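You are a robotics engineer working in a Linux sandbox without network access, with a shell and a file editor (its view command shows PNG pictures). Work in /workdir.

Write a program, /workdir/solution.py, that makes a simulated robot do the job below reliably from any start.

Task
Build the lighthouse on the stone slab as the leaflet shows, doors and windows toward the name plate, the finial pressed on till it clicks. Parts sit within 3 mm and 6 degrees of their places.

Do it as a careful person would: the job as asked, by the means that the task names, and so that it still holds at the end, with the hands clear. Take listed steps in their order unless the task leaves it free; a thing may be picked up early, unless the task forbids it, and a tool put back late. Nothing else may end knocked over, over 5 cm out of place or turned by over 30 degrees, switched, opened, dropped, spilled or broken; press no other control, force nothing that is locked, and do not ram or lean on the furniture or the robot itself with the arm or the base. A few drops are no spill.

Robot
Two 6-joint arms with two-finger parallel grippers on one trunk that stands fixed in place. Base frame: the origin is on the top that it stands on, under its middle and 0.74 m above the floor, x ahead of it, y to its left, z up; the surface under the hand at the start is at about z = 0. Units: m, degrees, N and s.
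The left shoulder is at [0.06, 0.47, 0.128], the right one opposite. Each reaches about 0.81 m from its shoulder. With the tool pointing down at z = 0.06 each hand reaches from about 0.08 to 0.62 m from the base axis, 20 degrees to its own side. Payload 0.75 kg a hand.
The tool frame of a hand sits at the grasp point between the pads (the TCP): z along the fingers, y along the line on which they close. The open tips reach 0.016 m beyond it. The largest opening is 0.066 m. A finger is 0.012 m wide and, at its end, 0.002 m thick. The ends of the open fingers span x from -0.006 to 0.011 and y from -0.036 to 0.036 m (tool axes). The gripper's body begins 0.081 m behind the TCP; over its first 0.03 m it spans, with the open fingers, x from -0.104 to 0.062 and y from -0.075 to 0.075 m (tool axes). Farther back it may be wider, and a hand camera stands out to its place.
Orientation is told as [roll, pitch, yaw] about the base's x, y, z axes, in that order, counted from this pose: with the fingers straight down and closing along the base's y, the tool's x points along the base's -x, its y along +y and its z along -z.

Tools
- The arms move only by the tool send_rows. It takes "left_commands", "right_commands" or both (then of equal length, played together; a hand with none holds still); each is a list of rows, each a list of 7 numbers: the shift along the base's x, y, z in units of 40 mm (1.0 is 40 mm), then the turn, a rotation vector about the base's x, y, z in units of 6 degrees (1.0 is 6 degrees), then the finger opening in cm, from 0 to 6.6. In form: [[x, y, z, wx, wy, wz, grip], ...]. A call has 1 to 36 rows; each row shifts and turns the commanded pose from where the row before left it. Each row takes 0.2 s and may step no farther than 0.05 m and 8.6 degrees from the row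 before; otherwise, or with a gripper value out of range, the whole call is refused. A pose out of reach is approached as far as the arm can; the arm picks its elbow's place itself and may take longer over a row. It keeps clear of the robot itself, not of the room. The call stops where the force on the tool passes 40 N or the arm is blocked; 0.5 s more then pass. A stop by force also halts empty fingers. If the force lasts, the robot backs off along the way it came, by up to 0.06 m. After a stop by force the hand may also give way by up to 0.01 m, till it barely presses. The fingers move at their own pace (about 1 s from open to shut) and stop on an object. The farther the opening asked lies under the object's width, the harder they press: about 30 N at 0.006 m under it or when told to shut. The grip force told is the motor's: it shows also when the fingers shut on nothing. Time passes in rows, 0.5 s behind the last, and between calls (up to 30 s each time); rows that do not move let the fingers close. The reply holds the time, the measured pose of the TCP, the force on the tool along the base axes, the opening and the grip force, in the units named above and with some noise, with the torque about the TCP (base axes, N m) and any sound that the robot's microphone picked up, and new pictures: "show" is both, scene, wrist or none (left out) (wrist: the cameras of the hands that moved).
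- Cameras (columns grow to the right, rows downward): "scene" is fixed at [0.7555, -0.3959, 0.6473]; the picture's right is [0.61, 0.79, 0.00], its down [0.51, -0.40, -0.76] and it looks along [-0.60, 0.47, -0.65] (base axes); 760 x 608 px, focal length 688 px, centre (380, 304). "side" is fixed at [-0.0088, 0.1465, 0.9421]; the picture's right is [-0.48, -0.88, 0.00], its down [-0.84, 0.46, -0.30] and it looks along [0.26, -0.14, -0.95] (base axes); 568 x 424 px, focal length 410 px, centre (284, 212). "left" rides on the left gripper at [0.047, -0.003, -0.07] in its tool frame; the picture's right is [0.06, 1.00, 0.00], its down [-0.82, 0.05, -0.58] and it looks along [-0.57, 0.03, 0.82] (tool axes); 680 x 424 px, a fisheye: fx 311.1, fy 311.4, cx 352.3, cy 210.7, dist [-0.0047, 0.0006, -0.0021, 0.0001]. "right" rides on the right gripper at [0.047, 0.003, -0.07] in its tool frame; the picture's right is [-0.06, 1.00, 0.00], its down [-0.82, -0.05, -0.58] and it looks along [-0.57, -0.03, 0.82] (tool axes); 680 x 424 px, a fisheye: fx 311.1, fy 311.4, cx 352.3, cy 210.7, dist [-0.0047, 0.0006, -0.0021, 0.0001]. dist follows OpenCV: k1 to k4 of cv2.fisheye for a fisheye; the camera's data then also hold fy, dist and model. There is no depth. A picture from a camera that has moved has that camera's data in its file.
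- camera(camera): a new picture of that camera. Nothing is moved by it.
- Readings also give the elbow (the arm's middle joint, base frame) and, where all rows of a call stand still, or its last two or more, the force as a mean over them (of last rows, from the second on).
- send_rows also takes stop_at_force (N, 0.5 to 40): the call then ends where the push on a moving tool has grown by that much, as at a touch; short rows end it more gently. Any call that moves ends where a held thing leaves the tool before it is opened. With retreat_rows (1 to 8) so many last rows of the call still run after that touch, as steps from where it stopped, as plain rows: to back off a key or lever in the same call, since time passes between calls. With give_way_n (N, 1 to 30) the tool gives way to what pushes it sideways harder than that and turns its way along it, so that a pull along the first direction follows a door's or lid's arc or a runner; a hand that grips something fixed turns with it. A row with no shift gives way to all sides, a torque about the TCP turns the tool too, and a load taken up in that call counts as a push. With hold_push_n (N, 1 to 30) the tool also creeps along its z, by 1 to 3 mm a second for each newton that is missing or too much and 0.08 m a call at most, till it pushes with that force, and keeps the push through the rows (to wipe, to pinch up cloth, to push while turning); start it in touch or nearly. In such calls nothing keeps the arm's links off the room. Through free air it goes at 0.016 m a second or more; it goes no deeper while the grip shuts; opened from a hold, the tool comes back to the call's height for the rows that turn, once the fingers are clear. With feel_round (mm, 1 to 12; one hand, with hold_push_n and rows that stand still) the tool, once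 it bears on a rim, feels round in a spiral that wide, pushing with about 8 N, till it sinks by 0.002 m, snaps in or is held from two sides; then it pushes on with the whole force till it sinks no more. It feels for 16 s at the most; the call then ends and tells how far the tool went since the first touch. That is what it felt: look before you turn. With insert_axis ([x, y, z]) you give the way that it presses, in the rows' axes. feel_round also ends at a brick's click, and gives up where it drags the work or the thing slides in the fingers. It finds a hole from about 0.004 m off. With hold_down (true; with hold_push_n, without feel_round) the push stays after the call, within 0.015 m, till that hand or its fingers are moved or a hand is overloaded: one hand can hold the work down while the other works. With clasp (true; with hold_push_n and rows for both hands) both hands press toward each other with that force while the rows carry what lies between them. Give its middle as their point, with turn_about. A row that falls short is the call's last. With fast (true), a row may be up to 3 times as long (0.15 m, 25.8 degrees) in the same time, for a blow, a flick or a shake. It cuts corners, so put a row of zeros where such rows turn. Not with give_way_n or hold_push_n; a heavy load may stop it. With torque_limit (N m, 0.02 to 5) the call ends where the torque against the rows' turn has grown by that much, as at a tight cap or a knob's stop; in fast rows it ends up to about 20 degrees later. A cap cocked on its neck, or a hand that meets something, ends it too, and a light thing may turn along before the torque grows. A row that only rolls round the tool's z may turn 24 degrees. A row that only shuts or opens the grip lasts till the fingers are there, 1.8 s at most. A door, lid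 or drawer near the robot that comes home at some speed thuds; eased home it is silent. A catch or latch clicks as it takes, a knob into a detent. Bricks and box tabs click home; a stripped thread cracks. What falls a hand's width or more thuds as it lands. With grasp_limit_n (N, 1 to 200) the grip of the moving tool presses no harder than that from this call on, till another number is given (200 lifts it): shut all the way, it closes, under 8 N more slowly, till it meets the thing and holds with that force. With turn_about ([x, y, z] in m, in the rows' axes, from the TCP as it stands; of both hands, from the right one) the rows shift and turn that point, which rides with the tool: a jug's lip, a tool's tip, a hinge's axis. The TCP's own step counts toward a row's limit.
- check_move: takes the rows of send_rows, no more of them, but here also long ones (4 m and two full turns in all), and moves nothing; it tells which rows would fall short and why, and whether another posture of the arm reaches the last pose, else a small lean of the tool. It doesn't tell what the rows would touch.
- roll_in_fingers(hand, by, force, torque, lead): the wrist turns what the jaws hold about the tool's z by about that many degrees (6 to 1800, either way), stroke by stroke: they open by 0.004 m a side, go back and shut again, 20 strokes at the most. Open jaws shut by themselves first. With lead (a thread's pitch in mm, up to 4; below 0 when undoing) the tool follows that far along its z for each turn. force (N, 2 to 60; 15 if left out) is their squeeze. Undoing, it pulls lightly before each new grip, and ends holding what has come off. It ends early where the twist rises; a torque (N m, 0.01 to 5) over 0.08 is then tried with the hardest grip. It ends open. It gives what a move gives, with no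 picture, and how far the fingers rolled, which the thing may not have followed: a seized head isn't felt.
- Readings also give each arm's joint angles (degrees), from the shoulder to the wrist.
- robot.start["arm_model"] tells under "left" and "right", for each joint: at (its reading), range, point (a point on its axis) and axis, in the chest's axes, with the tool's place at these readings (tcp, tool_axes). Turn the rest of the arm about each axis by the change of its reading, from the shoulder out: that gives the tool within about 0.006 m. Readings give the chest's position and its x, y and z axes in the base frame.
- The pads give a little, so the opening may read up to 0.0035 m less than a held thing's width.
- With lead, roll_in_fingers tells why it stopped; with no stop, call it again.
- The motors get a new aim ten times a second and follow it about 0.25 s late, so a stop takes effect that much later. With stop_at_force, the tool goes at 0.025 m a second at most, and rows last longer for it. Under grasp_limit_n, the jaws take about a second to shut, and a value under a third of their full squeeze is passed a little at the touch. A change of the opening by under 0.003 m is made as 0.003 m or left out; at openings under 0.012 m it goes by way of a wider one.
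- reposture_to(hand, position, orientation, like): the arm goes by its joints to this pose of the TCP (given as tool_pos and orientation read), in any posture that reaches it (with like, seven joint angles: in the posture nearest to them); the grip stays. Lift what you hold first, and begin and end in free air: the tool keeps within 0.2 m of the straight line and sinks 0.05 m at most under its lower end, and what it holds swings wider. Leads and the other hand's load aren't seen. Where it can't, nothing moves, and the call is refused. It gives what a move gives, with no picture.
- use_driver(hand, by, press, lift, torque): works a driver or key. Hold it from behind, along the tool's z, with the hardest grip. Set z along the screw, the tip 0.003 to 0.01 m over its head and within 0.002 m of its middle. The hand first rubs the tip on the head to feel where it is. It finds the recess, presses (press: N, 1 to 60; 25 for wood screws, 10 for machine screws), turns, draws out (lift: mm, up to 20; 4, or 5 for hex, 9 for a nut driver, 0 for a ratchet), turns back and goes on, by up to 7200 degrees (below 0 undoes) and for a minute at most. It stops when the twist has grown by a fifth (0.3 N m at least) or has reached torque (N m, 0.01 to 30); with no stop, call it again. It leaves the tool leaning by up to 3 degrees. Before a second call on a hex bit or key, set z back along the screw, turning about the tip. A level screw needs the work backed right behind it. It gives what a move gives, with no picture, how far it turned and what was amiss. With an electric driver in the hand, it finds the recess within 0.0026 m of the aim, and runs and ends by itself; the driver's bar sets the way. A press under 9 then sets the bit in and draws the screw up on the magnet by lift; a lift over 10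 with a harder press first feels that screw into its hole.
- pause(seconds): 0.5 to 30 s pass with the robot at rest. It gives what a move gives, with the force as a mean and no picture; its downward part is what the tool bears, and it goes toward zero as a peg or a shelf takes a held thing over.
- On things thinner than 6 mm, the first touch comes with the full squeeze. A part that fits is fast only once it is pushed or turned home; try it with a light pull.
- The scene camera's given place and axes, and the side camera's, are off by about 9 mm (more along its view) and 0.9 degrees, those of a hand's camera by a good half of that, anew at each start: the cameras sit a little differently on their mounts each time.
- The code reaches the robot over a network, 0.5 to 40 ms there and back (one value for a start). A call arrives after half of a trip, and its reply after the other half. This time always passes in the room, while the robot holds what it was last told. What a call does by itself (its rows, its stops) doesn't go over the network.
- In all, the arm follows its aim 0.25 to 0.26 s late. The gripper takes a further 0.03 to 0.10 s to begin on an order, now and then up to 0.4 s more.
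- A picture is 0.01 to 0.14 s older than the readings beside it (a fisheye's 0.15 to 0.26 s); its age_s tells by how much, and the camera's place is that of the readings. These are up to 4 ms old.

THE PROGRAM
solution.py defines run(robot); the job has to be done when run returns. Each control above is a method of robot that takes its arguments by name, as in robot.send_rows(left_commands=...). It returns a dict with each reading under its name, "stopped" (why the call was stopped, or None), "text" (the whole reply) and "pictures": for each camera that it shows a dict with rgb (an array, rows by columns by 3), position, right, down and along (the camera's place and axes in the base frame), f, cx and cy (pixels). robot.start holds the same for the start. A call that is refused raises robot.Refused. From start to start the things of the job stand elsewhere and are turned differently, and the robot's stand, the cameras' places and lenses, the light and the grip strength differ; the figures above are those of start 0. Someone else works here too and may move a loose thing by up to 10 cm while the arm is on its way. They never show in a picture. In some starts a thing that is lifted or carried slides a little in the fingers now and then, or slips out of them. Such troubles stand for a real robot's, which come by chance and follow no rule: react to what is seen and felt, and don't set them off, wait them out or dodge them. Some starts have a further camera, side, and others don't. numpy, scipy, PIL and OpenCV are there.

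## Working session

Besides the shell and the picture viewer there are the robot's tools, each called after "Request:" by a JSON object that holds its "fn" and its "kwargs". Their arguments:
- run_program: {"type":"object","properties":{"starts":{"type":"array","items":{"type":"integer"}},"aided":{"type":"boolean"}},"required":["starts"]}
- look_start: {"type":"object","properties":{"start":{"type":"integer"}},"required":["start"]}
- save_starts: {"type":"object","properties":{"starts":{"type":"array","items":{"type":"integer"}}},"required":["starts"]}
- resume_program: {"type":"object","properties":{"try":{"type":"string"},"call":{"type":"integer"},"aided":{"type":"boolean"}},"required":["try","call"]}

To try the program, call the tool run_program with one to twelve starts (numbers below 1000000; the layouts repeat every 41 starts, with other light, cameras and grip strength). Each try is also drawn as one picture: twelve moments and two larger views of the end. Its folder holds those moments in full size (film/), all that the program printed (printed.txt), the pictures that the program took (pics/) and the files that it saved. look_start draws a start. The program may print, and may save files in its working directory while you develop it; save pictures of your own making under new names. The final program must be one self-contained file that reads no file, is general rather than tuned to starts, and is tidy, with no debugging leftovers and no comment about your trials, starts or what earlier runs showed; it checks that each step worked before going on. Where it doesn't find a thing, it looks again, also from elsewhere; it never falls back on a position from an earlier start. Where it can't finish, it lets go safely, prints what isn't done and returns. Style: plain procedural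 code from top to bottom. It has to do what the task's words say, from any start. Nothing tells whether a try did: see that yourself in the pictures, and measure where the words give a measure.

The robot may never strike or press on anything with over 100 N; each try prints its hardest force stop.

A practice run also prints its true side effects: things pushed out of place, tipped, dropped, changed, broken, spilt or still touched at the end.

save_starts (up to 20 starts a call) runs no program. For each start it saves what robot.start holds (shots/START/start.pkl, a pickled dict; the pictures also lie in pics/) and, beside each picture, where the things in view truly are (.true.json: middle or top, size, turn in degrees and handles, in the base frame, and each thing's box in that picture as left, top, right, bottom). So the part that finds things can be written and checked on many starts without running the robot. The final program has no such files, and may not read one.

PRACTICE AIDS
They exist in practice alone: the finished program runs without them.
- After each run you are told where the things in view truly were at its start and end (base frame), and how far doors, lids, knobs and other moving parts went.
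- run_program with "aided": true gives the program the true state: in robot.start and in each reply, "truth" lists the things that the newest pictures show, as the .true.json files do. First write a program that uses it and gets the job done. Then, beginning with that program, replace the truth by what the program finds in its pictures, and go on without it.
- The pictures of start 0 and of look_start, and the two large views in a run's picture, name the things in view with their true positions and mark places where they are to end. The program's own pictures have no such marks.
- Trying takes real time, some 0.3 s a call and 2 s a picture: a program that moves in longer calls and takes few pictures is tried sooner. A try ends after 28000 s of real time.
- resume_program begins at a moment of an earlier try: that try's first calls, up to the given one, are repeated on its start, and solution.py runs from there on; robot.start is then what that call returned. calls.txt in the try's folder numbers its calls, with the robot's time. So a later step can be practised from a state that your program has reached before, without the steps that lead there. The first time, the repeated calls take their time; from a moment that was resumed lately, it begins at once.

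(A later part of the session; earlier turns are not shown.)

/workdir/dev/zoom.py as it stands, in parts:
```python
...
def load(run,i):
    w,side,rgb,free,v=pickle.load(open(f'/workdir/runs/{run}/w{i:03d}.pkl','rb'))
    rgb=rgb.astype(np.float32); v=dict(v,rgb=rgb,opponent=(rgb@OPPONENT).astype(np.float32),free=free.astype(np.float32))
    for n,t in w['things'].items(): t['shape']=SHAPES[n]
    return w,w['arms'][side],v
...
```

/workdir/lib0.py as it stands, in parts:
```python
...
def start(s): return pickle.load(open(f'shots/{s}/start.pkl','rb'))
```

```bash
cd /workdir; grep -v '^      [sp] ' runs/019_start1/log.txt | cut -c1-230 | head -90
```

```text
  travel None => True w66.0 q[ -33.   12.   67.  -28.   83. -125.] 0.0s
  travel None => True w66.0 q[ 33.  11.  68.  28.  82. 125.] 0.0s
    adopt slab 0.00>0.57 [315.4  48.5  23. ] up1.0 err[ 2.4 -8.5  0. ] tilt0
    adopt tray 0.00>0.49 [323.  280.    7.5] up1.0 
    adopt other tray 0.00>0.47 [ 313.6 -181.5    7.5] up1.0 
    adopt wide red drum 0.00>0.66 [269.4 234.2  27. ] up1.0 err[-0.6 -2.8 -0. ] tilt0
    adopt narrow red drum 0.00>0.64 [374.2 236.9  27. ] up1.0 err[-0.8 -3.1 -0. ] tilt0
    adopt door drum 0.00>0.61 [371.6 331.9  27. ] up1.0 err[-0.4 -3.1 -0. ] tilt0
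    adopt window drum 0.00>0.60 [266.9 329.3  27. ] up1.0 err[-0.1 -2.7 -0. ] tilt0
    adopt gallery 0.00>0.34 [ 378.4 -127.3   16.4] up1.0 err[-1.6 -3.3 -0.6] tilt0
    adopt dome 0.00>0.50 [ 311.6 -121.    21.5] up1.0 err[-1.4 -3.  -0.5] tilt0
    adopt cottage 0.00>0.50 [ 247.9 -127.3   21. ] up1.0 err[-2.1 -2.3  0. ] tilt0
  V0 l t24 c12 hand[-0.3  0.   0.1  0.1 -0.  -0.1]  4.3s
    adopt roof 0.00>0.52 [ 245.2 -222.4   20.5] up1.0 err[ 0.2 -3.4 -0.5] tilt0
    adopt life ring 0.00>0.55 [ 312.3 -241.5    9.9] up1.0 err[ 0.3 -3.5 -0.1] tilt0
    adopt finial 0.00>0.35 [ 319.9 -181.9   15.5] up1.0 err[-0.1 -3.9 -0.5] tilt0
  V1 r t24 c12 hand[ 2.2 -0.3  0.2  0.  -0.   0.1]  2.0s
  travel None => True w66.0 q[  9.   1.  72.   2. 108.  10.] 0.1s
  travel None => True w66.0 q[-53.  -9. 111.   1.  78. -54.] 0.1s
  V2 l t53 c16 hand[-0.4  0.1 -0.  -0.   0.1 -0.1]  2.0s
  look_at None => None  2.2s
  travel None => True w66.0 q[ -9.  -0.  72.   0. 108. -10.] 0.0s
  travel None => True w66.0 q[64.  6. 97.  1. 76. 65.] 0.0s
    adopt lantern 0.00>0.31 [ 375.3 -246.1   22.9] up1.0 err[-1.7 -4.1 -0.1] tilt0
  V3 r t71 c20 hand[-1.5 -4.1 -1.2  0.1  0.9 -0.3]  1.1s
  look_at None => None  1.2s
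  survey None => None  21.5s
  travel None => True w66.0 q[65.  6. 96. -0. 77. 65.] 0.0s
    adopt lamp 0.00>0.42 [ 383.1 -191.9   18.4] up1.0 err[-1.9 -4.9 -0.6] tilt0
  V4 r t74 c23 hand[ 0.   0.   0.4 -0.   0.1 -0. ]  0.9s
  look_at None => None  1.0s
  travel cottage => True w66.0 q[ 83.  16.  99. -16.  64.  94.] 0.0s
  V5 r t80 c26 hand[-1.3  1.1 -0.4 -0.   0.1 -0. ] part[ 0.4  1.6 -0.   0.  -0.   0.2] 0.65/247 base 0.45/150 err[-1.7 -2.1 -0.1] tilt0 yaw-0  0.5s
  look_at cottage => None  0.6s
  find_front cottage => None  0.6s
  plan_for cottage => ('right', np.float64(5.94), 'tilt', 30)  0.3s
  travel cottage => True w66.0 q[ 79.  19. 102. -35.  58. 101.] 0.0s
  V6 r t85 c29 hand[-0.2 -0.4  0.4  0.1  0.   0.1] part[-0.2 -0.   0.1  0.   0.  -0.1] 0.56/378 base 0.50/389 err[-1.9 -2.1  0. ] tilt0 yaw-0  2.1s
  V7 r t91 c35 hand[ 0.1  0.5 -0.5 -0.   0.  -0. ] part[ 0.2  0.3  0.   0.  -0.   0. ] 0.50/422 base 0.43/183 err[-1.7 -1.8  0.1] tilt0 yaw-0  0.4s
  close_on cottage => True  2.6s
  V8 r t97 c42 hand[-0.  -0.1  0.1  0.1  0.1  0. ] part[ 0.4 -0.3  0.2  0.5  0.   0.5] 0.54/389 base 0.43/217 err[-1.7 -2.8  0.5] tilt2 yaw0  1.1s
  travel cottage => True w55.3 q[ 70.  46.  60. -30.  63.  75.] 0.1s
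  V9 r t105 c45 hand[ 0.1  1.1  0.5  0.1 -0.4  0.1] part[ 0.5  1.1  0.4 -0.  -0.4  0.1] 0.53/389 base 0.56/210 REL[ 0.1  2.8 37.1  0.1 -0.5  0.6] err[-0.6 -2.5  0. ] tilt0 yaw-0  1.1s
  V10 r t109 c50 hand[-0.1 -0.   0.1 -0.  -0.  -0. ] part[-0.1 -0.   0.1  0.   0.  -0. ] 0.48/389 base 0.43/190 REL[-0.2  0.2 15.2  0.4 -0.1  0.1] err[-0.  -3.1  0.2] tilt0 yaw1  1.0s
  lower cottage => None w55.3 q[ 69.  48.  63. -32.  58.  79.] 0.0s
  V11 r t118 c62 hand[-0.   0.1 -0.2  0.   0.   0. ] part[-0.   0.1 -0.2  0.   0.  -0. ] 0.50/389 base 0.48/134 REL[ 0.5 -0.1  0.1  0.5 -0.2 -0.2] err[-0.1 -2.5 -0. ] tilt0 yaw0  1.0s
  fit_in cottage => True w55.3 q[ 69.  48.  63. -32.  58.  79.] 3.4s
  V12 r t123 c67 hand[ 0. -0.  0.  0.  0. -0.] part[ 0.  -0.3  0.1  0.  -0.  -0.4] 0.50/409 base 0.55/165 REL[ 0.  -0.6  0.   0.  -0.   0.1] err[-0.6 -3.   0. ] tilt0 yaw-0  0.5s
  see_on_seat cottage => None w65.3 q[ 71.  45.  62. -30.  63.  77.] 1.2s
  find_front cottage => None  0.0s
  build cottage => True  9.3s
  find_front roof => None  0.0s
  plan_for roof => ('right', np.float64(5.82), 'tilt', 30)  0.3s
  travel roof => True w65.3 q[ 75.   4. 122. -37.  53. 101.] 0.1s
  V13 r t132 c70 hand[-0.4 -0.9 -0.1 -0.1  0.1 -0.1] part[-0.  -0.1  0.   0.  -0.  -0.2] 0.54/153 base 0.55/109 err[-2.4 -3.7 -0.5] tilt0  0.9s
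  V14 r t137 c76 hand[ 0.1  0.1 -0.1  0.   0.1  0. ] part[-0.1  0.2  0.   0.   0.   0. ] 0.42/220 base 0.43/40 err[-2.5 -3.5 -0.5] tilt0  0.3s
  close_on roof => True  1.3s
  V15 r t143 c83 hand[-0.  -0.   0.   0.  -0.   0.1] part[ 0.3 -0.1  0.6 -0.4 -1.7 -0.2] 0.48/187 base 0.49/43 err[-2.  -3.1  0.2] tilt2  0.6s
  travel roof => True w59.3 q[ 69.  44.  59. -27.  65.  72.] 0.1s
  V16 r t152 c86 hand[-0.   0.6  0.1  0.1 -0.1 -0. ] part[ 0.1  0.7  0.1  0.  -0.1 -0.1] 0.39/187 base 0.41/279 REL[-2.1  0.4 33.3 -0.4 -0.3  0.3] err[-0.9 -2.5  0.1] tilt2  0.8s
  V17 r t156 c91 hand[ 0.   0.1  0.  -0.   0.  -0. ] part[-0.1  0.1 -0.   0.1  0.2  0. ] 0.25/187 base 0.30/275 REL[ 0.1  0.7 16.2  0.4 -0.   0.6] err[-0.7 -2.5  0. ] tilt2  0.7s
  lower roof => None w59.3 q[ 69.  45.  63. -29.  59.  74.] 0.0s
  V18 r t166 c105 hand[-0.1  0.  -0.1 -0.  -0.   0. ] part[-0.5 -0.  -0.2 -0.1  1.3  0. ] 0.48/152 base 0.34/200 REL[0.7 0.5 0.9 0.4 0.7 0.4] err[-0.5 -2.7 -0.3] tilt1  0.8s
  fit_in roof => True w59.3 q[ 69.  45.  63. -29.  59.  74.] 2.6s
  V19 r t172 c110 hand[-0.  -0.  -0.1  0.  -0.   0. ] part[-0.1  0.1  0.2 -0.   0.  -0. ] 0.53/165 base 0.45/153 REL[-0.1  0.2  0.2 -0.   0.  -0.5] err[-1.  -2.8 -1. ] tilt0  0.4s
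  see_on_seat roof => None w66.0 q[ 70.  43.  61. -28.  65.  73.] 1.1s
  find_front roof => None  0.0s
  build roof => True  6.0s
  find_front life ring => None  0.0s
  plan_for life ring => ('right', np.float64(5.7), 'tilt', 30)  1.9s
  travel life ring => True w66.0 q[ 63.  15. 109. -34.  62. 114.] 0.1s
  V20 r t182 c113 hand[ 1.3  0.2  0.  -0.   0.2 -0.1] part[-0.2  1.3  0.  -0.  -0.   0. ] 0.55/174 base 0.00/0 err[-2.3 -2.4 -0.2] tilt0  0.6s
  V21 r t186 c118 hand[ 0.1 -0.  -0.3 -0.1  0.  -0. ] part[ 0.2  0.1 -0.  -0.  -0.  -0. ] 0.42/216 base 0.00/0 err[-2.1 -2.3 -0.2] tilt0  0.2s
  close_on life ring => True  1.0s
  V22 r t192 c124 hand[ 0.   0.2  0.2 -0.  -0.   0. ] part[ 0.3  0.   0.3  0.2  0.3 -0. ] 0.42/189 base 0.00/0 err[-2.1 -2.6  0. ] tilt1  0.5s
  travel life ring => True w28.2 q[ 76.  53.  46. -30.  89. 109.] 0.2s
  V23 r t202 c128 hand[ 0.5  0.6  0.1  0.  -0.1  0.1] part[ 0.4  0.6  0.2 -0.3  0.1  0.1] 0.39/189 base 0.51/172 REL[ 0.8  0.7 53.5 -0.4 -0.8  0. ] err[-0.4 -1.   0.6] tilt1  0.7s
  V24 r t210 c138 hand[0.1 0.3 0.1 0.  0.  0. ] part[ 0.2  0.3  0.1  0.1 -0.3  0. ] 0.39/190 base 0.45/201 REL[ 0.3 -0.4 29.3 -0.5 -0.1 -0. ] err[-0.7 -1.   0.4] tilt0  0.6s
  lower life ring => None w28.2 q[ 76.  55.  51. -29.  82. 112.] 0.1s
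  V25 r t225 c159 hand[-0.1 -0.  -0.1 -0.  -0.1  0. ] part[-0.1 -0.1 -0.2 -0.3 -0.8  0. ] 0.31/152 base 0.35/208 REL[-0.2 -0.4 -0.  -0.2 -0.9 -0. ] err[-0.  -0.8  0. ] tilt0  0.5s
  fit_in life ring => True w28.2 q[ 76.  55.  51. -29.  82. 112.] 2.2s
  V26 r t230 c164 hand[-0.  0. -0. -0. -0. -0.] part[-0.2 -0.  -0.  -0.   0.  -0. ] 0.51/165 base 0.47/251 REL[-0.3 -0.1  0.  -0.   0.   0. ] err[-0.4 -0.6  0. ] tilt0  0.3s
  see_on_seat life ring => None w66.0 q[ 78.  55.  46. -29.  89. 110.] 0.8s
  find_front life ring => None  0.0s
  build life ring => True  6.5s
  find_front door drum => None  0.0s
  plan_for door drum => ('left', np.float64(5.96), 'tilt', 30)  1.6s
  travel door drum => True w66.0 q[  9.   1.  71.   1. 108.  10.] 0.1s
  travel door drum => True w66.0 q[ -8.  26.  91. -23.  84. 132.] 0.1s
  V27 l t255 c170 hand[-0.   0.  -1.   0.4  0.4 -0.4] part[-0.5 -0.5 -0.2  0.  -0.   0. ] 0.39/333 base 0.61/192 err[-0.1 -0.8  0.1] tilt0 yaw-0  0.7s
```

View /workdir/runs/019_start1/film.png

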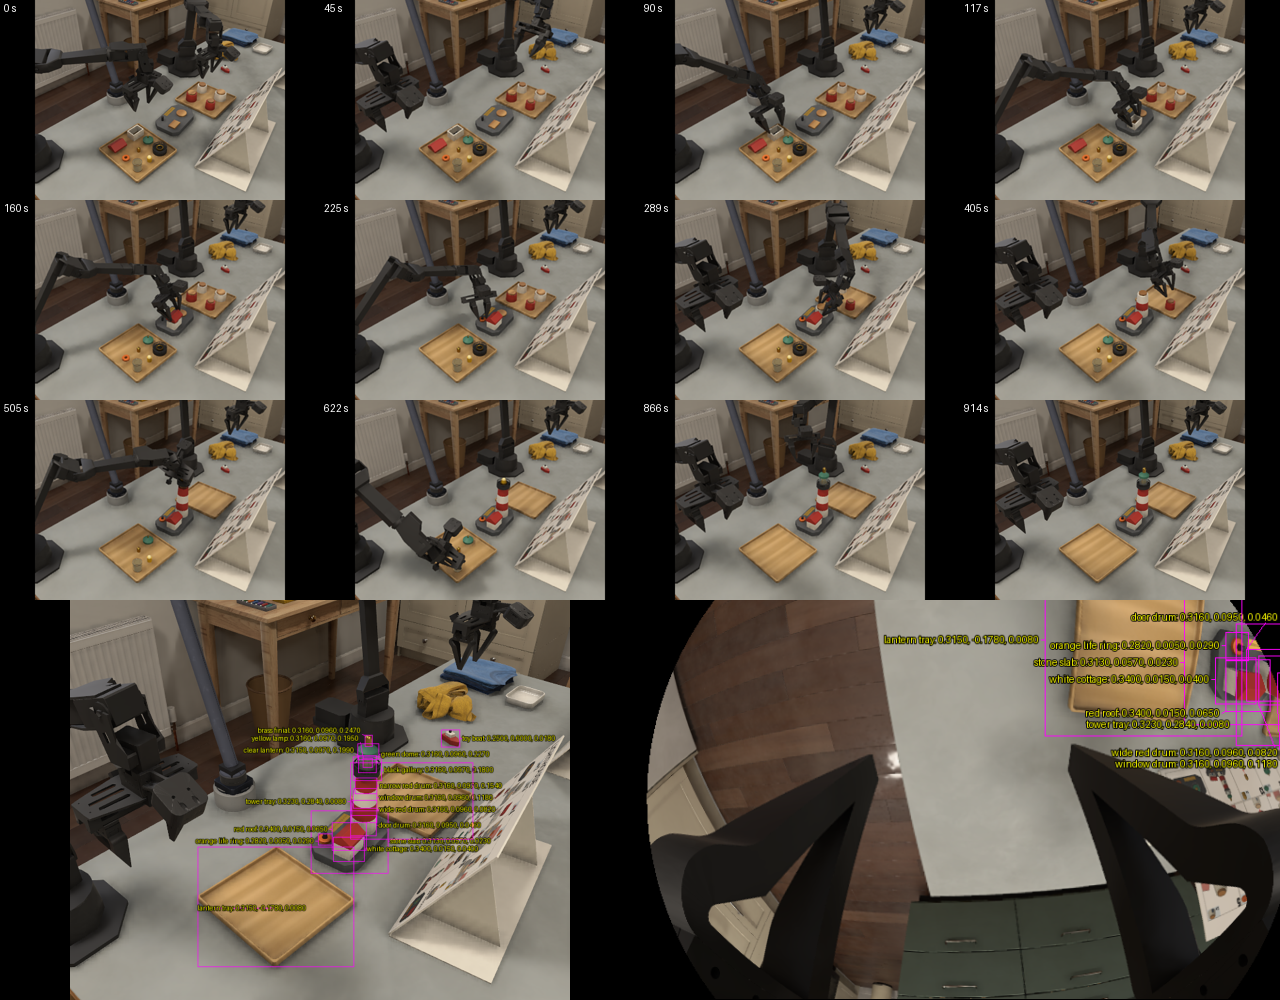

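```bash
cd /workdir; grep -v '^      [s] ' runs/019_start1/log.txt | grep -v 'travel\|find_front\|lower' | cut -c1-220 | tail -82; grep -h 'LOST\|!!' runs/019_start2/log.txt | cut -c1-250
```

```text
  V63 r t519 c400 hand[-0.   0.1  0.  -0.   0.  -0. ] part[-0.   0.2  0.   0.  -0.1 -0. ] 0.37/586 base 0.30/141 REL[-0.4  0.6 14.  -0.5 -0.  -0. ] err[-1.6 -0.3  0.9] tilt1  0.7s
  V64 r t535 c422 hand[-0.  -0.1 -0.4  0.   0.  -0. ] part[ 0.  -0.2 -0.3 -0.3 -0.  -0. ] 0.37/586 base 0.52/89 REL[-0.1  0.3  0.2 -0.2 -0.2  0. ] err[-2.2 -0.4  0.2] tilt0  0.8s
  fit_in gallery => True w54.9 q[ 59.  41.  52.  26.  51. -40.] 5.4s
  V65 r t540 c427 hand[-0.  -0.   0.1 -0.  -0.   0. ] part[-0.1  0.1 -0.   0.   0.  -0.5] 0.44/680 base 0.61/41 REL[-0.1  0.2 -0.   0.   0.   0. ] err[-2.2  0.2 -0.1] tilt0  0.2s
  see_on_seat gallery => None w64.9 q[ 58.  38.  51.  25.  57. -38.] 0.7s
  build gallery => True  10.6s
  plan_for lamp => ('right', np.float64(5.68), 'tilt', 40)  1.4s
  V66 r t554 c431 hand[ 0.3 -0.5 -0.   0.1  0.1  0. ] part[-0.   0.1 -0.1 -0.  -0.  -0. ] 0.44/120 base 0.00/0 err[-2.1 -0.9 -0.4] tilt0  0.3s
  V67 r t558 c436 hand[-0.  -0.1  0.  -0.   0.   0.1] part[ 0.  -0.  -0.  -0.  -0.   0.3] 0.34/155 base 0.00/0 err[-2.1 -0.9 -0.4] tilt0  0.1s
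  close_on lamp => True  0.8s
  V68 r t564 c443 hand[ 0.1  0.1 -0.2  0.  -0.   0. ] part[ 0.8 -0.3 -0.3 -0.4 -0.7  0. ] 0.33/115 base 0.00/0 err[-1.2 -1.1 -0.2] tilt2  0.3s
  V69 r t575 c447 hand[-0.4  0.   0.4 -0.  -0.  -0. ] part[-0.7 -0.1  0.9  1.4 -1.4 -0. ] 0.32/117 base 0.47/633 REL[ 0.2 -1.5 32.5  1.1 -0.9  0. ] err[-1.7  0.2  1.3] tilt2  0.4s
  V70 r t585 c460 hand[ 0.1  0.   0.1 -0.  -0.   0. ] part[ 0.  -0.1  0.2  0.3 -0.4  0. ] 0.27/116 base 0.42/649 REL[ 0.2 -0.6 17.1 -0.  -0.5  0. ] err[-1.7  0.3  0.9] tilt3  0.4s
  V71 r t595 c475 hand[ 0.1  0.1 -0.2 -0.  -0.  -0. ] part[ 0.   0.  -0.3 -0.1  0.2 -0. ] 0.14/84 base 0.34/526 REL[-0.1  0.2  1.3  0.  -0.2 -0. ] err[-1.4  0.4  1.2] tilt3  0.4s
  fit_in lamp => True w16.8 q[ 71.  43.  44. -17.  59.  30.] 1.6s
  V72 r t600 c480 hand[-0.1 -0.1  0.1  0.   0.  -0. ] part[ 0.2  0.   0.   0.  -0.   0.6] 0.21/108 base 0.43/542 REL[ 0.3 -0.1  0.   0.  -0.   0. ] err[-1.4  0.2 -0.1] tilt0  0.2s
  see_on_seat lamp => None w65.8 q[ 71.  41.  41. -16.  65.  29.] 0.5s
  build lamp => True  4.7s
  plan_for lantern => ('right', np.float64(5.78), 'tilt', 40)  1.5s
  V73 r t619 c485 hand[-0.2 -0.3 -0.3 -0.   0.1  0. ] part[-0.4  0.5 -0.1  0.   0.   0. ] 0.23/250 base 0.37/142 err[-2.8 -0.  -0.3] tilt0  0.8s
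  V74 r t624 c490 hand[-0.  -0.  -0.2  0.1  0.   0. ] part[ 0.  -0.   0.   0.  -0.   0.2] 0.21/327 base 0.42/120 err[-2.8 -0.1 -0.3] tilt0  0.3s
  close_on lantern => True  1.7s
  V75 r t629 c496 hand[ 0.1 -0.1 -0.2 -0.  -0.1 -0. ] part[-0.1 -0.1 -0.2  0.8  0.3 -0.1] 0.31/277 base 0.39/122 err[-2.9 -1.   0.1] tilt2  0.7s
  V76 r t644 c500 hand[ 0.  -0.3  0.9  0.1 -0.  -0. ] part[ 0.5  0.3  0.7  0.1 -0.2 -0. ] 0.31/280 base 0.48/362 REL[ 0.4 -0.9 50.4 -0.3  1.   0. ] err[-2.   0.2  1. ] tilt2  0.5s
  V77 r t650 c508 hand[0.1 0.3 0.  0.  0.1 0.1] part[ 0.3  0.4 -0.   0.  -0.   0.1] 0.29/276 base 0.33/451 REL[ 0.4 -0.2 15.5 -0.6 -0.2  0. ] err[-1.3  0.   1.1] tilt2  0.6s
  V78 r t662 c525 hand[ 0.  -0.  -0.2 -0.  -0.  -0. ] part[-0.2 -0.2 -0.1  0.1  0.2 -0. ] 0.36/239 base 0.40/423 REL[-0.1  0.4  0.4 -0.1 -0.1  0. ] err[-2.   0.1  1. ] tilt1  0.6s
  fit_in lantern => True w33.8 q[ 63.  40.  49.   9.  52. -14.] 2.2s
  V79 r t667 c530 hand[ 0.  0. -0. -0.  0. -0.] part[-0.1  0.3  0.1  0.  -0.  -0. ] 0.34/267 base 0.37/306 REL[-0.2  0.5  0.1  0.  -0.   0. ] err[-1.1  0.5  0.7] tilt0  0.2s
  see_on_seat lantern => None w66.0 q[ 63.  36.  47.   9.  58. -14.] 0.6s
  build lantern => True  6.8s
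  plan_for dome => ('left', np.float64(5.73), 'tilt', 30)  1.6s
  V80 l t692 c536 hand[-0.3  0.1 -0.2 -0.1  0.2  0. ] part[ 0.3 -0.5  0.2 -0.   0.   0. ] 0.60/151 base 0.00/0 err[-1.8 -0.1 -0.5] tilt0  0.3s
  V81 l t697 c542 hand[-0.2 -0.1 -0.1  0.  -0.   0. ] part[-0.  0.  0. -0. -0. -0.] 0.54/214 base 0.00/0 err[-1.8 -0.  -0.4] tilt0  0.1s
  close_on dome => True  0.8s
  V82 l t703 c549 hand[-0.  -0.  -0.1  0.   0.   0. ] part[-0.1  0.2 -0.  -0.5 -0.3 -0. ] 0.51/171 base 0.00/0 err[-1.9 -0.2 -0.8] tilt2  0.4s
  V83 l t712 c553 hand[0.4 0.3 0.5 0.  0.  0.1] part[ 0.5  0.2  0.5 -0.2 -0.3  0.1] 0.49/171 base 0.22/233 REL[ 1.5 -1.5 29.3  0.2  0.7 -0. ] err[-1.6  0.4  0.1] tilt1  0.7s
  V84 l t716 c557 hand[-0.1  0.1  0.1  0.  -0.   0. ] part[-0.1  0.1  0.1 -0.  -0.1  0. ] 0.43/172 base 0.19/220 REL[ 0.4  0.3 14.5  0.   0.8  0. ] err[-1.6  0.3  0.3] tilt1  0.7s
  V85 l t727 c573 hand[-0.   0.   0.  -0.1 -0.  -0. ] part[ 0.  -0.1  0.  -0.2 -0.1 -0. ] 0.43/172 base 0.22/116 REL[ 0.3 -0.2  0.5 -0.7 -0.1 -0. ] err[-1.7  0.2  0.3] tilt0  0.7s
  fit_in dome => True w41.0 q[-59.  11.  84.   8.  57. -17.] 2.5s
  V86 l t732 c578 hand[ 0.  -0.  -0.1 -0.   0.   0. ] part[ 0.2 -0.2  0.2 -0.  -0.   0. ] 0.48/164 base 0.21/84 REL[ 0.3 -0.3  0.1 -0.  -0.   0. ] err[-1.8 -0.4  0.1] tilt0  0.4s
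  see_on_seat dome => None w66.0 q[-59.   8.  78.   8.  66. -16.] 1.1s
  build dome => True  6.6s
  plan_for finial => ('right', np.float64(5.53), 'tilt', 40)  1.6s
  V87 r t752 c583 hand[ 0.1 -0.9 -0.7  0.1  0.1  0.1] part[-0.6  0.9  0.1  0.   0.  -0. ] 0.34/77 base 0.14/73 err[-2.1 -1.9 -0.8] tilt0  1.7s
  V88 r t758 c589 hand[ 0.   0.3 -0.1  0.  -0.  -0. ] part[ 0. -0. -0.  0. -0.  0.] 0.27/104 base 0.17/33 err[-2.  -1.9 -0.8] tilt0  0.3s
  close_on finial => True  2.3s
  V89 r t764 c596 hand[ 0.   0.  -0.2  0.   0.   0. ] part[-0.1  0.4 -0.5  0.7  0.4 -0. ] 0.36/69 base 0.17/34 err[-1.4 -1.4 -0.4] tilt2  0.5s
  V90 r t780 c600 hand[ 0.3  0.4  0.9 -0.   0.   0.1] part[ 0.7  1.1  0.5  0.3 -0.3  0.1] 0.33/67 base 0.43/154 REL[ 0.1  0.8 29.9 -0.1  0.5 -0. ] err[-1.8  0.4  0.5] tilt1  0.3s
  V91 r t790 c614 hand[-0.3  0.3  0.3 -0.1 -0.1 -0. ] part[-0.2  0.4  0.2 -0.2  0.1 -0. ] 0.34/68 base 0.44/201 REL[-0.8  0.6 14.8 -0.4  0.1  0. ] err[-1.7  1.3  0.5] tilt1  0.3s
  V92 r t804 c633 hand[ 0.1  0.2 -0.3 -0.1  0.   0. ] part[ 0.   0.1 -0.3  0.2  0.5 -0. ] 0.23/69 base 0.39/160 REL[ 0.1 -0.1  0.5  0.5  0.7  0. ] err[-1.4  1.5  0.2] tilt1  0.4s
  fit_in finial => True w13.8 q[67. 39. 41. -4. 60.  8.] 1.6s
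  V93 r t808 c638 hand[-0.  0.  0. -0.  0.  0.] part[ 0.1  0.4  0.1 -0.   0.   0. ] 0.36/77 base 0.43/112 REL[ 0.2  0.6  0.1 -0.   0.  -0. ] err[-2.1  0.7 -0.2] tilt0  0.2s
  see_on_seat finial => None w65.8 q[67. 38. 36. -4. 67.  8.] 0.4s
  plan_for finial => ('left', np.float64(5.84), 'tilt', 10)  1.2s
  V94 l t828 c643 hand[-0.2  0.3 -1.  -0.3  0.1 -0. ] part[ 0.4 -1.3  0.  -0.  -0.   0. ] 0.37/81 base 0.55/93 REL[ 0.3 -0.1  0.1 -0.  -0.  -0. ] err[-1.7 -0.6 -0.2] tilt0  0.6s
  V95 l t832 c648 hand[ 0.2  0.1  0.1  0.  -0.  -0.1] part[ 0.  0.  0. -0.  0. -0.] 0.28/93 base 0.43/116 REL[ 0.3 -0.1  0.1 -0.   0.   0. ] err[-1.7 -0.6 -0.2] tilt0  0.4s
  close_on finial => True  1.2s
      p [315.2  93.8 257.1] [ -6.5  -9.  -73.9] [ 4.5 -7.   7.1]
      p [314.9  94.5 257.2] [ -6.5  -9.  -73.8] [ 1.2 -3.2  6.7]
      p [314.7  94.8 257.2] [ -6.5  -8.9 -73.8] [-0.6 -1.4  6.6]
      p [314.3  95.5 257.2] [ -6.4  -8.6 -73.8] [-2.5  3.6  4.3]
      p [314.5  95.1 257.1] [ -6.4  -8.6 -73.8] [-0.2  0.8  7.6]
      p [314.9  94.1 256.8] [ -6.5  -8.7 -73.8] [-2.4  3.4 10.5]
      p [315.1  94.2 256.7] [ -6.4  -8.6 -73.9] [-2.5  3.7 12.5]
      p [315.5  94.  256.6] [ -6.4  -8.8 -73.9] [ 0.4 -2.1 19.4]
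    !! c 672 stopped: None heard: snap w 0.0133 ['heard: snap']
      p [315.2  94.  254.2] [ -6.3  -8.6 -73.7] [ 1.  -1.6 17.2]
      p [314.9  94.4 253.4] [ -6.4  -8.2 -73.9] [ 3.1 -4.7  3.4]
      p [315.3  93.9 253.4] [ -6.5  -8.5 -74. ] [ 0.2 -1.   0.8]
      p [311.4 101.8 308.6] [ -6.5  -9.1 -74.4] [-5.1  6.  -4.5]
      p [312.  101.9 309.5] [ -6.4  -9.1 -74.4] [ 2.8 -4.   3.4]
  V96 l t858 c678 hand[ 0. -0.  0.  0.  0.  0.] part[-0.   0.1  0.  -0.   0.   0. ] 0.37/80 base 0.50/94 REL[-0.1  0.1 -0.  -0.   0.   0. ] err[-1.8 -0.3  0.9] tilt0  0.4s
  see_on_seat finial => None w65.6 q[-54.  26.  45.  -2. 100.  19.] 1.0s
  press_home finial => True  3.5s
  build finial => True  9.9s
  V97 l t869 c682 hand[-0.2 -0.4  1.4  0.2  0.  -0.1] part[ 0.1  0.4  0.   0.  -0.   0. ] 0.43/69 base 0.57/69 REL[-0.1 -0.   0.  -0.  -0.   0. ] err[-1.8  0.1  0.9] tilt0  0.5s
  look_at finial => None  0.7s
  V98 r t887 c687 hand[-0.5 -0.9  0.7 -0.2 -0.  -0.2] part[ 0.1 -0.1  0.2 -0.  -0.   0. ] 0.18/70 base 0.41/55 REL[-0.1  0.   0.1 -0.  -0.  -0. ] err[-1.7  0.   1.1] tilt0  0.5s
  look_at finial => None  0.7s
  V99 l t904 c692 hand[-0.1  1.1 -0.5 -0.1 -0.  -0. ] part[ 0.4 -0.4  0.1  0.   0.  -0.2] 0.41/69 base 0.49/74 REL[-0. -0.  0. -0. -0. -0.] err[-1.3 -0.4  1.2] tilt0  0.6s
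  look_at finial => None  0.7s
  inspect finial => None  2.1s
  V67 r t614 c472 hand[-0.  -0.1  0.1  0.1 -0.1 -0. ] part[ 0.  -0.1  0.2  0.1 -0.1 -0. ] 0.11/93 base 0.34/477 REL[-0.1 -0.7  0.8 -0.2 -0.1  0. ] err[1.4 3.8 0.5] tilt1 ['LOST lamp'] 0.5s
  V72 r t663 c497 hand[-0.6  0.1  0.4  0.   0.  -0. ] part[-0.   0.7  0.3  0.3 -0.3 -0. ] 0.24/310 base 0.46/268 REL[ 1.1  3.9 38.3 -0.8  1.2 -0. ] err[1.7 3.3 0.8] tilt3 ['LOST lamp'] 0.8s
  V85 r t810 c607 hand[-0.3 -0.2 -0.1  0.  -0.  -0.1] part[-0.  0. -0.  0.  0. -0.] 0.10/67 base 0.00/0 err[1.3 4.4 0.1] tilt85 ['LOST finial'] 1.7s
  V88 r t828 c621 hand[-0.1 -0.2 -0.1 -0.  -0.  -0. ] part[-0.  0. -0.  0.  0. -0.] 0.10/68 base 0.00/0 err[1.2 4.2 0.2] tilt85 ['LOST finial'] 1.4s
    !! c 642 stopped: out of reach heard: None w 0.0137 []
    !! c 643 stopped: out of reach heard: None w 0.0137 []
    !! c 737 stopped: None heard: snap w 0.0128 ['heard: snap']
    !! c 738 stopped: None heard: pop w 0.0128 ['heard: pop']
```

```bash
cd /workdir; grep -v '^      [s] ' runs/019_start2/log.txt | grep -v 'find_front\|lower' | cut -c1-220 | tail -75
```

```text
  travel finial => True w65.9 q[32. 49. 60. 18. 99. 42.] 0.0s
  V87 r t823 c615 hand[-0.  -0.  -0.1  0.  -0.   0. ] part[ 0.1  0.1 -0.  -0.1 -0.3  0.2] 0.16/62 base 0.00/0 err[1.3 4.2 0.2] tilt85  1.3s
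  V88 r t828 c621 hand[-0.1 -0.2 -0.1 -0.  -0.  -0. ] part[-0.  0. -0.  0.  0. -0.] 0.10/68 base 0.00/0 err[1.2 4.2 0.2] tilt85 ['LOST finial'] 1.4s
  V89 r t834 c626 hand[ 0.   0.1  0.2  0.  -0.  -0. ] part[-0.1 -0.1 -0.  -0.1 -0.4 -1.1] 0.20/62 base 0.00/0 err[1.1 3.9 0.2] tilt85  1.4s
  close_on finial => False  4.2s
  plan_for finial => ('right', np.float64(5.09), 'tilt', 53)  2.5s
  travel finial => True w65.9 q[31. 49. 61. 19. 98. 42.] 0.0s
  V90 r t841 c629 hand[ 0.   0.  -0.1 -0.  -0.  -0. ] part[-0.1 -0.  -0.  -0.2 -0.6  0.3] 0.17/62 base 0.00/0 err[1.  3.9 0.3] tilt85  1.3s
  V91 r t846 c635 hand[-0.3 -0.1 -0.1 -0.  -0.  -0. ] part[ 0.1 -0.  -0.  -0.1 -0.6  0.5] 0.12/68 base 0.00/0 err[1.1 4.  0.4] tilt85  1.4s
  close_on finial => True  2.9s
  V92 r t853 c641 hand[-0.1 -0.1  0.2 -0.  -0.  -0. ] part[-0.3 -0.2 -0.5 -0.2 -0.7  0.4] 0.34/61 base 0.00/0 err[ 1.8  4.1 -0.4] tilt87  0.2s
    !! c 642 stopped: out of reach heard: None w 0.0137 []
  travel finial => False w13.7 q[ 32.  30.  51.  23. 126.  56.] 0.4s
  fit_in finial => False w13.7 q[ 32.  30.  51.  23. 126.  56.] 0.4s
    !! c 643 stopped: out of reach heard: None w 0.0137 []
  travel finial => False w13.7 q[ 32.  30.  51.  23. 126.  56.] 0.1s
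  V93 r t859 c645 hand[ 0.2 -0.1  0.7  0.2 -0.1 -0.1] part[ 0.1 -0.1  0.3  0.1 -0.6  0.1] 0.37/61 base 0.00/0 err[ 1.5  4.1 -0.4] tilt88  0.5s
  V94 r t874 c659 hand[-0.6  0.4  0.2 -0.2 -0.4 -0.1] part[-0.9 -1.1 -0.1  0.  -0.  -0. ] 0.38/74 base 0.00/0 err[ 1.2  4.6 -0.7] tilt0  1.5s
  set_down finial => None w65.9 q[ 76.  38.  93. -57.  77. 130.] 2.2s
  plan_for finial => ('left', np.float64(5.43), 'tilt', 40)  1.7s
  travel finial => True w65.9 q[ 10.   1.  71.  -4. 110.   8.] 0.1s
  travel finial => True w65.9 q[-66.  57.  47. -10.  37.  19.] 0.3s
  V95 l t904 c665 hand[-2.3 -0.9  0.9 -0.2 -0.1 -0. ] part[ 1.8  0.7 -0.  -0.  -0.   3.6] 0.40/72 base 0.00/0 err[ 3.   5.3 -0.7] tilt0  1.4s
  V96 l t910 c671 hand[-0.1  0.  -0.2  0.   0.   0. ] part[ 0.1  0.1  0.  -0.  -0.   0.3] 0.34/89 base 0.00/0 err[ 3.   5.4 -0.7] tilt0  1.5s
  close_on finial => True  3.3s
  V97 l t922 c685 hand[ 0.1 -0.  -0.2  0.   0.1 -0. ] part[ 0.3 -0.3 -0.1  0.1 -0.8 -0. ] 0.33/65 base 0.00/0 err[ 3.4  4.9 -0.6] tilt2  0.2s
  travel finial => True w13.7 q[-45.  13.  75. -22.  60.  39.] 0.2s
  V98 l t933 c689 hand[ 0.9  0.9 -0.4  0.  -0.1  0.4] part[ 1.1  0.5 -0.6 -0.   0.8  0.4] 0.41/64 base 0.58/152 REL[ 5.7 -1.8 27.6  0.4  2.3 -0. ] err[-1.8  4.   0.3] tilt2  0.4s
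  V99 l t936 c694 hand[-0.  -0.1  0.3 -0.1  0.  -0. ] part[-0.  -0.1  0.3  0.   0.2 -0. ] 0.41/64 base 0.53/195 REL[-0.   0.  15.3  0.   0.1 -0. ] err[-1.7  3.9  0.1] tilt0  0.3s
  V100 l t945 c706 hand[ 0.1  0.  -0.  -0.   0.1  0. ] part[-0.  -0.  -0.1 -0.6  1.3  0. ] 0.35/62 base 0.50/153 REL[-0.7 -0.8  0.3 -0.6  1.2  0. ] err[-1.1  4.6  0.2] tilt0  0.4s
  fit_in finial => True w13.7 q[-47.  10.  84. -22.  52.  41.] 1.4s
  V101 l t950 c711 hand[-0.  0.  0. -0. -0. -0.] part[-0.  -0.3  0.1  0.   0.   0. ] 0.43/82 base 0.61/112 REL[-0.1 -0.5  0.1  0.   0.  -0. ] err[-1.9  4.7 -0. ] tilt0  0.2s
  see_on_seat finial => None w65.9 q[-46.   7.  80. -21.  59.  39.] 0.6s
  plan_for finial => ('left', np.float64(5.82), 'tilt', 10)  1.2s
  travel finial => True w65.9 q[-54.  32.  35.  -1. 103.  10.] 0.0s
  V102 l t959 c714 hand[ 0.9 -0.6 -1.9  0.   0.1 -0.3] part[ 0.4 -1.6  0.1  0.  -0.   0.2] 0.41/80 base 0.51/92 REL[-0.1 -0.4  0.   0.  -0.  -0. ] err[-1.5  3.1  0. ] tilt0  0.5s
  V103 l t962 c718 hand[-0.2 -0.4 -0.1 -0.   0.  -0. ] part[-0.1  0.   0.1 -0.  -0.   0. ] 0.32/88 base 0.43/112 REL[-0.1 -0.4  0.   0.  -0.   0. ] err[-1.7  3.1  0.1] tilt0  0.4s
  close_on finial => True  1.1s
      p [338.7  93.1 257.5] [ -5.4  -9.5 -59.6] [ 5.1 -8.   7.5]
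      p [338.3  93.6 257.5] [ -5.3  -9.3 -59.7] [-0.1 -1.3  4.6]
      p [337.1  94.9 257.8] [ -5.1  -8.8 -59.9] [-3.8  6.6 -0.1]
      p [337.6  94.3 257.5] [ -5.1  -8.8 -60. ] [-3.9  4.1  2.1]
      p [337.7  94.3 257.4] [ -5.1  -8.8 -60. ] [-0.5  1.9  5.7]
      p [338.6  93.8 257.2] [ -5.2  -8.9 -60. ] [-2.4  4.9  6.4]
      p [339.   93.5 257.1] [ -5.1  -8.9 -59.7] [-3.2  4.7 10.3]
      p [339.   93.4 257.1] [ -4.9  -8.9 -59.6] [-2.1  3.9 13.1]
      p [339.4  93.  257.3] [ -5.   -9.1 -59.7] [ 0.9 -1.3 18.8]
      p [339.8  92.2 253.9] [ -4.8  -8.6 -59.6] [-1.7  3.9 14. ]
      p [339.7  92.3 253.5] [ -4.9  -8.8 -59.5] [ 2.5 -3.1 22.3]
      p [339.8  92.2 253.5] [ -5.   -8.8 -59.7] [ 3.2 -2.1 24.1]
      p [339.9  92.  253.4] [ -5.   -9.  -59.8] [ 1.1 -0.2 24.7]
    !! c 737 stopped: None heard: snap w 0.0128 ['heard: snap']
      p [340.   92.6 252.7] [ -5.   -9.  -59.9] [ 2.7 -3.7 30.1]
    !! c 738 stopped: None heard: pop w 0.0128 ['heard: pop']
      p [339.1  92.4 253.9] [ -4.9  -8.7 -59.9] [ 3.8 -4.6  2.8]
      p [339.1  92.4 253.9] [ -4.9  -8.7 -59.9] [ 4.3 -7.1  3.1]
      p [333.1  99.5 310.2] [ -5.3  -9.5 -60.1] [-4.7  5.5 -5.6]
      p [333.   99.5 310.9] [ -5.3  -9.5 -60.1] [-2.4  4.  -1.9]
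  V104 l t984 c743 hand[ 0.  0. -0. -0.  0. -0.] part[-0.  -0.2  0.1 -0.  -0.   0. ] 0.46/79 base 0.54/95 REL[-0.1 -0.4  0.  -0.  -0.  -0. ] err[-1.   3.   0.2] tilt0  0.4s
  see_on_seat finial => None w65.5 q[-55.  30.  39.   1. 101.   9.] 1.0s
  press_home finial => True  3.4s
  build finial => True  36.9s
  travel finial => True w65.5 q[-80.   4.  89.  18.  74. -51.] 0.1s
  V105 l t994 c747 hand[ 0.5 -0.7  2.5  0.2  0.3 -0.2] part[ 0.4  0.2  0.4  0.  -0.  -0.2] 0.39/69 base 0.54/71 REL[-0.  -0.4  0.1  0.  -0.   0. ] err[-0.6  3.2  0.6] tilt0  0.6s
  look_at finial => None  0.7s
  travel finial => True w65.5 q[-11.   1.  72.   2. 106.  -7.] 0.1s
  travel finial => True w65.9 q[70.  8. 82. -9. 71. 17.] 0.0s
  V106 r t1012 c752 hand[-1.5 -1.   1.3 -0.5 -0.1  0.2] part[ 0.9 -0.1  0.1  0.   0.  -0.2] 0.12/68 base 0.30/57 REL[-0.  -0.4  0.2  0.  -0.  -0. ] err[0.3 3.1 0.8] tilt0  0.5s
  look_at finial => None  0.7s
  travel finial => True w65.9 q[ 10.   1.  71.  -4. 109.   8.] 0.0s
  travel finial => True w65.5 q[-28.  36.  47. -20. 101.  99.] 0.1s
  V107 l t1028 c757 hand[-0.6  1.3 -2.8 -0.6  0.1 -0.1] part[ 0.8 -0.2  0.1  0.  -0.  -0.4] 0.36/67 base 0.52/73 REL[-0.2 -0.3  0.2  0.  -0.   0. ] err[1.1 2.8 0.9] tilt0  0.5s
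  look_at finial => None  0.7s
  inspect finial => None  2.0s
  travel finial => True w65.5 q[-11.   2.  71.   1. 107.  -7.] 0.1s
```

```bash
cd /workdir; cat > /tmp/ev.py <<'E'
import pickle,sys,numpy as np
def events(run):
    f=open(f'/workdir/runs/{run}/events.pkl','rb'); out=[]
    while True:
        try: out.append(pickle.load(f))
        except EOFError: return out
E
cp /tmp/ev.py dev/ev.py; cd dev; python3 - <<'E'
from ev import *
np.set_printoptions(precision=2,suppress=True,linewidth=200)
for run,a,b in (('019_start2',730,744),('019_start1',668,679)):
  E=events(run)
  for i in range(a,b):
    k,kw,r=E[i]
    rows=np.array(kw.get('left_commands',[[0]*7]))
    print(i,k,len(rows),rows[:,:3].sum(0)*40,rows[:,3:6].sum(0)*6,rows[-1,6],r.get('t'),r.get('left_tool_pos'),r.get('left_orientation'),r.get('left_contact_force'),r.get('left_wrist_torque'),r.get('left_grip_width'),r.get('left_grasp_force'),r.get('heard'))
  for k,kw,r in E[::-1]:
    t=[t for t in r.get('truth',[]) if 'finial' in t['name'] or 'dome' in t['name']]
    if len(t)==2: print(t); break
E
cat ../runs/019_start2/printed.txt; ls ../runs/019_start2 | grep -v '^[vw][0-9]'
```

```text
730 send_rows 1 [ 0.14 -0.36 -3.  ] [0.33 0.18 0.11] 0.0 972.0 [0.3395, 0.0843, 0.2544] [2.4, -10.1, -63.4] [-3.2, 4.7, 10.3] [-0.08, -0.03, -0.02] 0.0132 33.6 None
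731 send_rows 1 [-0.   -0.22 -3.  ] [ 0.33  0.18 -0.04] 0.0 972.8 [0.3395, 0.0842, 0.2544] [2.6, -10.0, -63.3] [-2.1, 3.9, 13.1] [0.04, 0.16, -0.02] 0.0132 32.9 None
732 send_rows 1 [-0.   -0.19 -3.  ] [ 0.23  0.25 -0.11] 0.0 973.5 [0.3399, 0.0838, 0.2546] [2.6, -10.2, -63.4] [0.9, -1.3, 18.8] [0.17, 0.21, 0.0] 0.0132 33.0 None
733 send_rows 1 [-0.14 -0.05 -3.  ] [ 0.32  0.29 -0.06] 0.0 974.3 [0.3403, 0.083, 0.2512] [2.5, -9.7, -63.3] [-1.7, 3.9, 14.0] [-0.08, -0.09, -0.03] 0.013 33.0 None
734 send_rows 1 [-0.29  0.23 -3.  ] [ 0.12  0.13 -0.1 ] 0.0 975.0 [0.3402, 0.0831, 0.2508] [2.5, -9.9, -63.2] [2.5, -3.1, 22.3] [0.22, 0.13, -0.01] 0.0128 32.5 None
735 send_rows 1 [-0.26  0.2  -3.  ] [ 0.21  0.18 -0.16] 0.0 975.7 [0.3403, 0.083, 0.2508] [2.5, -10.0, -63.4] [3.2, -2.1, 24.1] [0.23, 0.14, 0.02] 0.0128 32.4 None
736 send_rows 1 [-0.3   0.23 -3.  ] [ 0.26  0.2  -0.06] 0.0 976.5 [0.3404, 0.0828, 0.2507] [2.6, -10.1, -63.5] [1.1, -0.2, 24.7] [0.09, 0.11, 0.01] 0.0128 32.6 None
737 send_rows 1 [-0.33  0.3  -3.  ] [ 0.28  0.27 -0.02] 0.0 977.2 [0.3405, 0.0835, 0.25] [2.6, -10.1, -63.6] [2.7, -3.7, 30.1] [0.22, 0.03, 0.08] 0.0128 33.1 snap
738 send_rows 6 [-0.78  2.08 39.  ] [-3.99 -2.86  0.27] 0.0 979.0 [0.3396, 0.0832, 0.2512] [2.5, -9.9, -63.6] [3.8, -4.6, 2.8] [0.05, 0.03, 0.03] 0.0128 32.8 pop
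739 send_rows 2 [0. 0. 0.] [0. 0. 0.] 2.2800000000000002 980.1 [0.3396, 0.0832, 0.2512] [2.5, -9.9, -63.6] [4.3, -7.1, 3.1] [0.17, 0.02, 0.0] 0.0229 0.1 None
740 send_rows 3 [-2.54  4.31 49.58] [0. 0. 0.] 2.2800000000000002 981.2 [0.3339, 0.09, 0.3076] [2.6, -10.7, -63.6] [-4.7, 5.5, -5.6] [-0.1, -0.12, 0.01] 0.0229 0.0 None
741 send_rows 2 [0. 0. 0.] [0. 0. 0.] 6.6000000000000005 982.8 [0.3338, 0.09, 0.3083] [2.6, -10.7, -63.6] [-2.4, 4.0, -1.9] [0.02, 0.04, 0.0] 0.0655 0.2 None
742 send_rows 1 [0. 0. 0.] [0. 0. 0.] 6.6000000000000005 983.5 [0.3338, 0.09, 0.3083] [2.6, -10.7, -63.6] [-2.6, 3.8, -2.4] [0.04, 0.01, 0.0] 0.0655 0.1 None
743 camera 1 [0 0 0] [0 0 0] 0 None None None None None None None None
[{'name': 'green dome', 'centre': [0.34, 0.091, 0.227], 'size': [0.042, 0.042, 0.034], 'yaw': -94.0, 'tilt': 0, 'foot_top_z': [0.21, 0.244]}, {'name': 'brass finial', 'centre': [0.339, 0.091, 0.248], 'size': [0.015, 0.015, 0.021], 'yaw': 127.0, 'tilt': 0, 'foot_top_z': [0.237, 0.258]}]
668 send_rows 1 [ 0.34 -0.64 -3.  ] [ 0.33  0.19 -0.04] 0.0 847.7 [0.3158, 0.0943, 0.2562] [0.6, -9.5, -73.4] [-0.2, 0.8, 7.6] [0.14, 0.07, -0.02] 0.0133 32.5 None
669 send_rows 1 [ 0.27 -0.5  -3.  ] [ 0.33  0.19 -0.04] 0.0 848.4 [0.3162, 0.0933, 0.2559] [0.6, -9.6, -73.4] [-2.4, 3.4, 10.5] [-0.06, -0.07, 0.02] 0.0133 33.0 None
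670 send_rows 1 [ 0.13 -0.15 -3.  ] [ 0.38  0.2  -0.04] 0.0 849.1 [0.3164, 0.0934, 0.2558] [0.6, -9.5, -73.5] [-2.5, 3.7, 12.5] [-0.18, 0.0, -0.01] 0.0133 33.0 None
671 send_rows 1 [ 0.06 -0.19 -3.  ] [0.33 0.19 0.01] 0.0 849.8 [0.3168, 0.0932, 0.2557] [0.7, -9.6, -73.5] [0.4, -2.1, 19.4] [0.15, 0.23, -0.01] 0.0133 32.6 None
672 send_rows 1 [-0.08 -0.12 -3.  ] [ 0.36  0.25 -0.  ] 0.0 850.5 [0.3165, 0.0932, 0.2533] [0.7, -9.4, -73.3] [1.0, -1.6, 17.2] [0.12, 0.17, 0.03] 0.0133 33.1 snap
673 send_rows 4 [-1.11  2.35 24.  ] [-3.07 -1.85  0.22] 0.0 851.9 [0.3162, 0.0936, 0.2525] [0.4, -9.2, -73.5] [3.1, -4.7, 3.4] [0.02, -0.08, 0.01] 0.0128 32.5 None
674 send_rows 2 [0. 0. 0.] [0. 0. 0.] 2.2800000000000002 853.4 [0.3166, 0.0931, 0.2525] [0.5, -9.4, -73.6] [0.2, -1.0, 0.8] [-0.11, -0.01, 0.03] 0.0228 0.0 None
675 send_rows 3 [-1.39  4.98 49.55] [0. 0. 0.] 2.2800000000000002 854.5 [0.3127, 0.101, 0.3077] [0.8, -9.9, -73.9] [-5.1, 6.0, -4.5] [-0.11, -0.07, -0.01] 0.0228 0.2 None
676 send_rows 2 [0. 0. 0.] [0. 0. 0.] 6.6000000000000005 856.9 [0.3133, 0.1011, 0.3086] [0.9, -9.8, -73.9] [2.8, -4.0, 3.4] [0.09, 0.14, -0.02] 0.0656 0.1 None
677 send_rows 1 [0. 0. 0.] [0. 0. 0.] 6.6000000000000005 857.6 [0.3133, 0.1011, 0.3086] [0.9, -9.8, -73.9] [2.9, -4.3, 3.8] [0.1, 0.11, -0.04] 0.0656 0.0 None
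678 camera 1 [0 0 0] [0 0 0] 0 None None None None None None None None
[{'name': 'green dome', 'centre': [0.316, 0.096, 0.227], 'size': [0.042, 0.042, 0.034], 'yaw': -88.0, 'tilt': 0, 'foot_top_z': [0.21, 0.244]}, {'name': 'brass finial', 'centre': [0.316, 0.096, 0.247], 'size': [0.015, 0.015, 0.021], 'yaw': -132.0, 'tilt': 0, 'foot_top_z': [0.236, 0.257]}]
Not done: narrow red drum
calls/pics 108 cpu 140
calls.txt
events.pkl
film
film.png
log.txt
pics
printed.txt
solution.py
```

```bash
cd /workdir; sed -n '735,741p' runs/019_start2/calls.txt | cut -c1-200; cat > solution.py <<'E'
import numpy as np
def run(robot):
    def go(row,n=1,tag=''):
        r=robot.send_rows(left_commands=[list(row)]*n,show='none')
        print(tag,r['t'],r['left_tool_pos'],r['left_orientation'],r['left_contact_force'],r['left_grip_width'],r.get('heard'))
    print(robot.start.get('heard'))
    go([0]*7,2,'wait'); go([0]*7,2,'wait')
    for i in range(14): go([0,0,3/40,0,0,0,0],1,'up')
    r=robot.camera(camera='left'); print([t for t in r['truth'] if 'finial' in t['name']])
E
```

```text
735 975.7 s send_rows
736 976.5 s send_rows
737 977.2 s send_rows
738 979.0 s send_rows
739 980.1 s send_rows
740 981.2 s send_rows
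741 982.8 s send_rows
```

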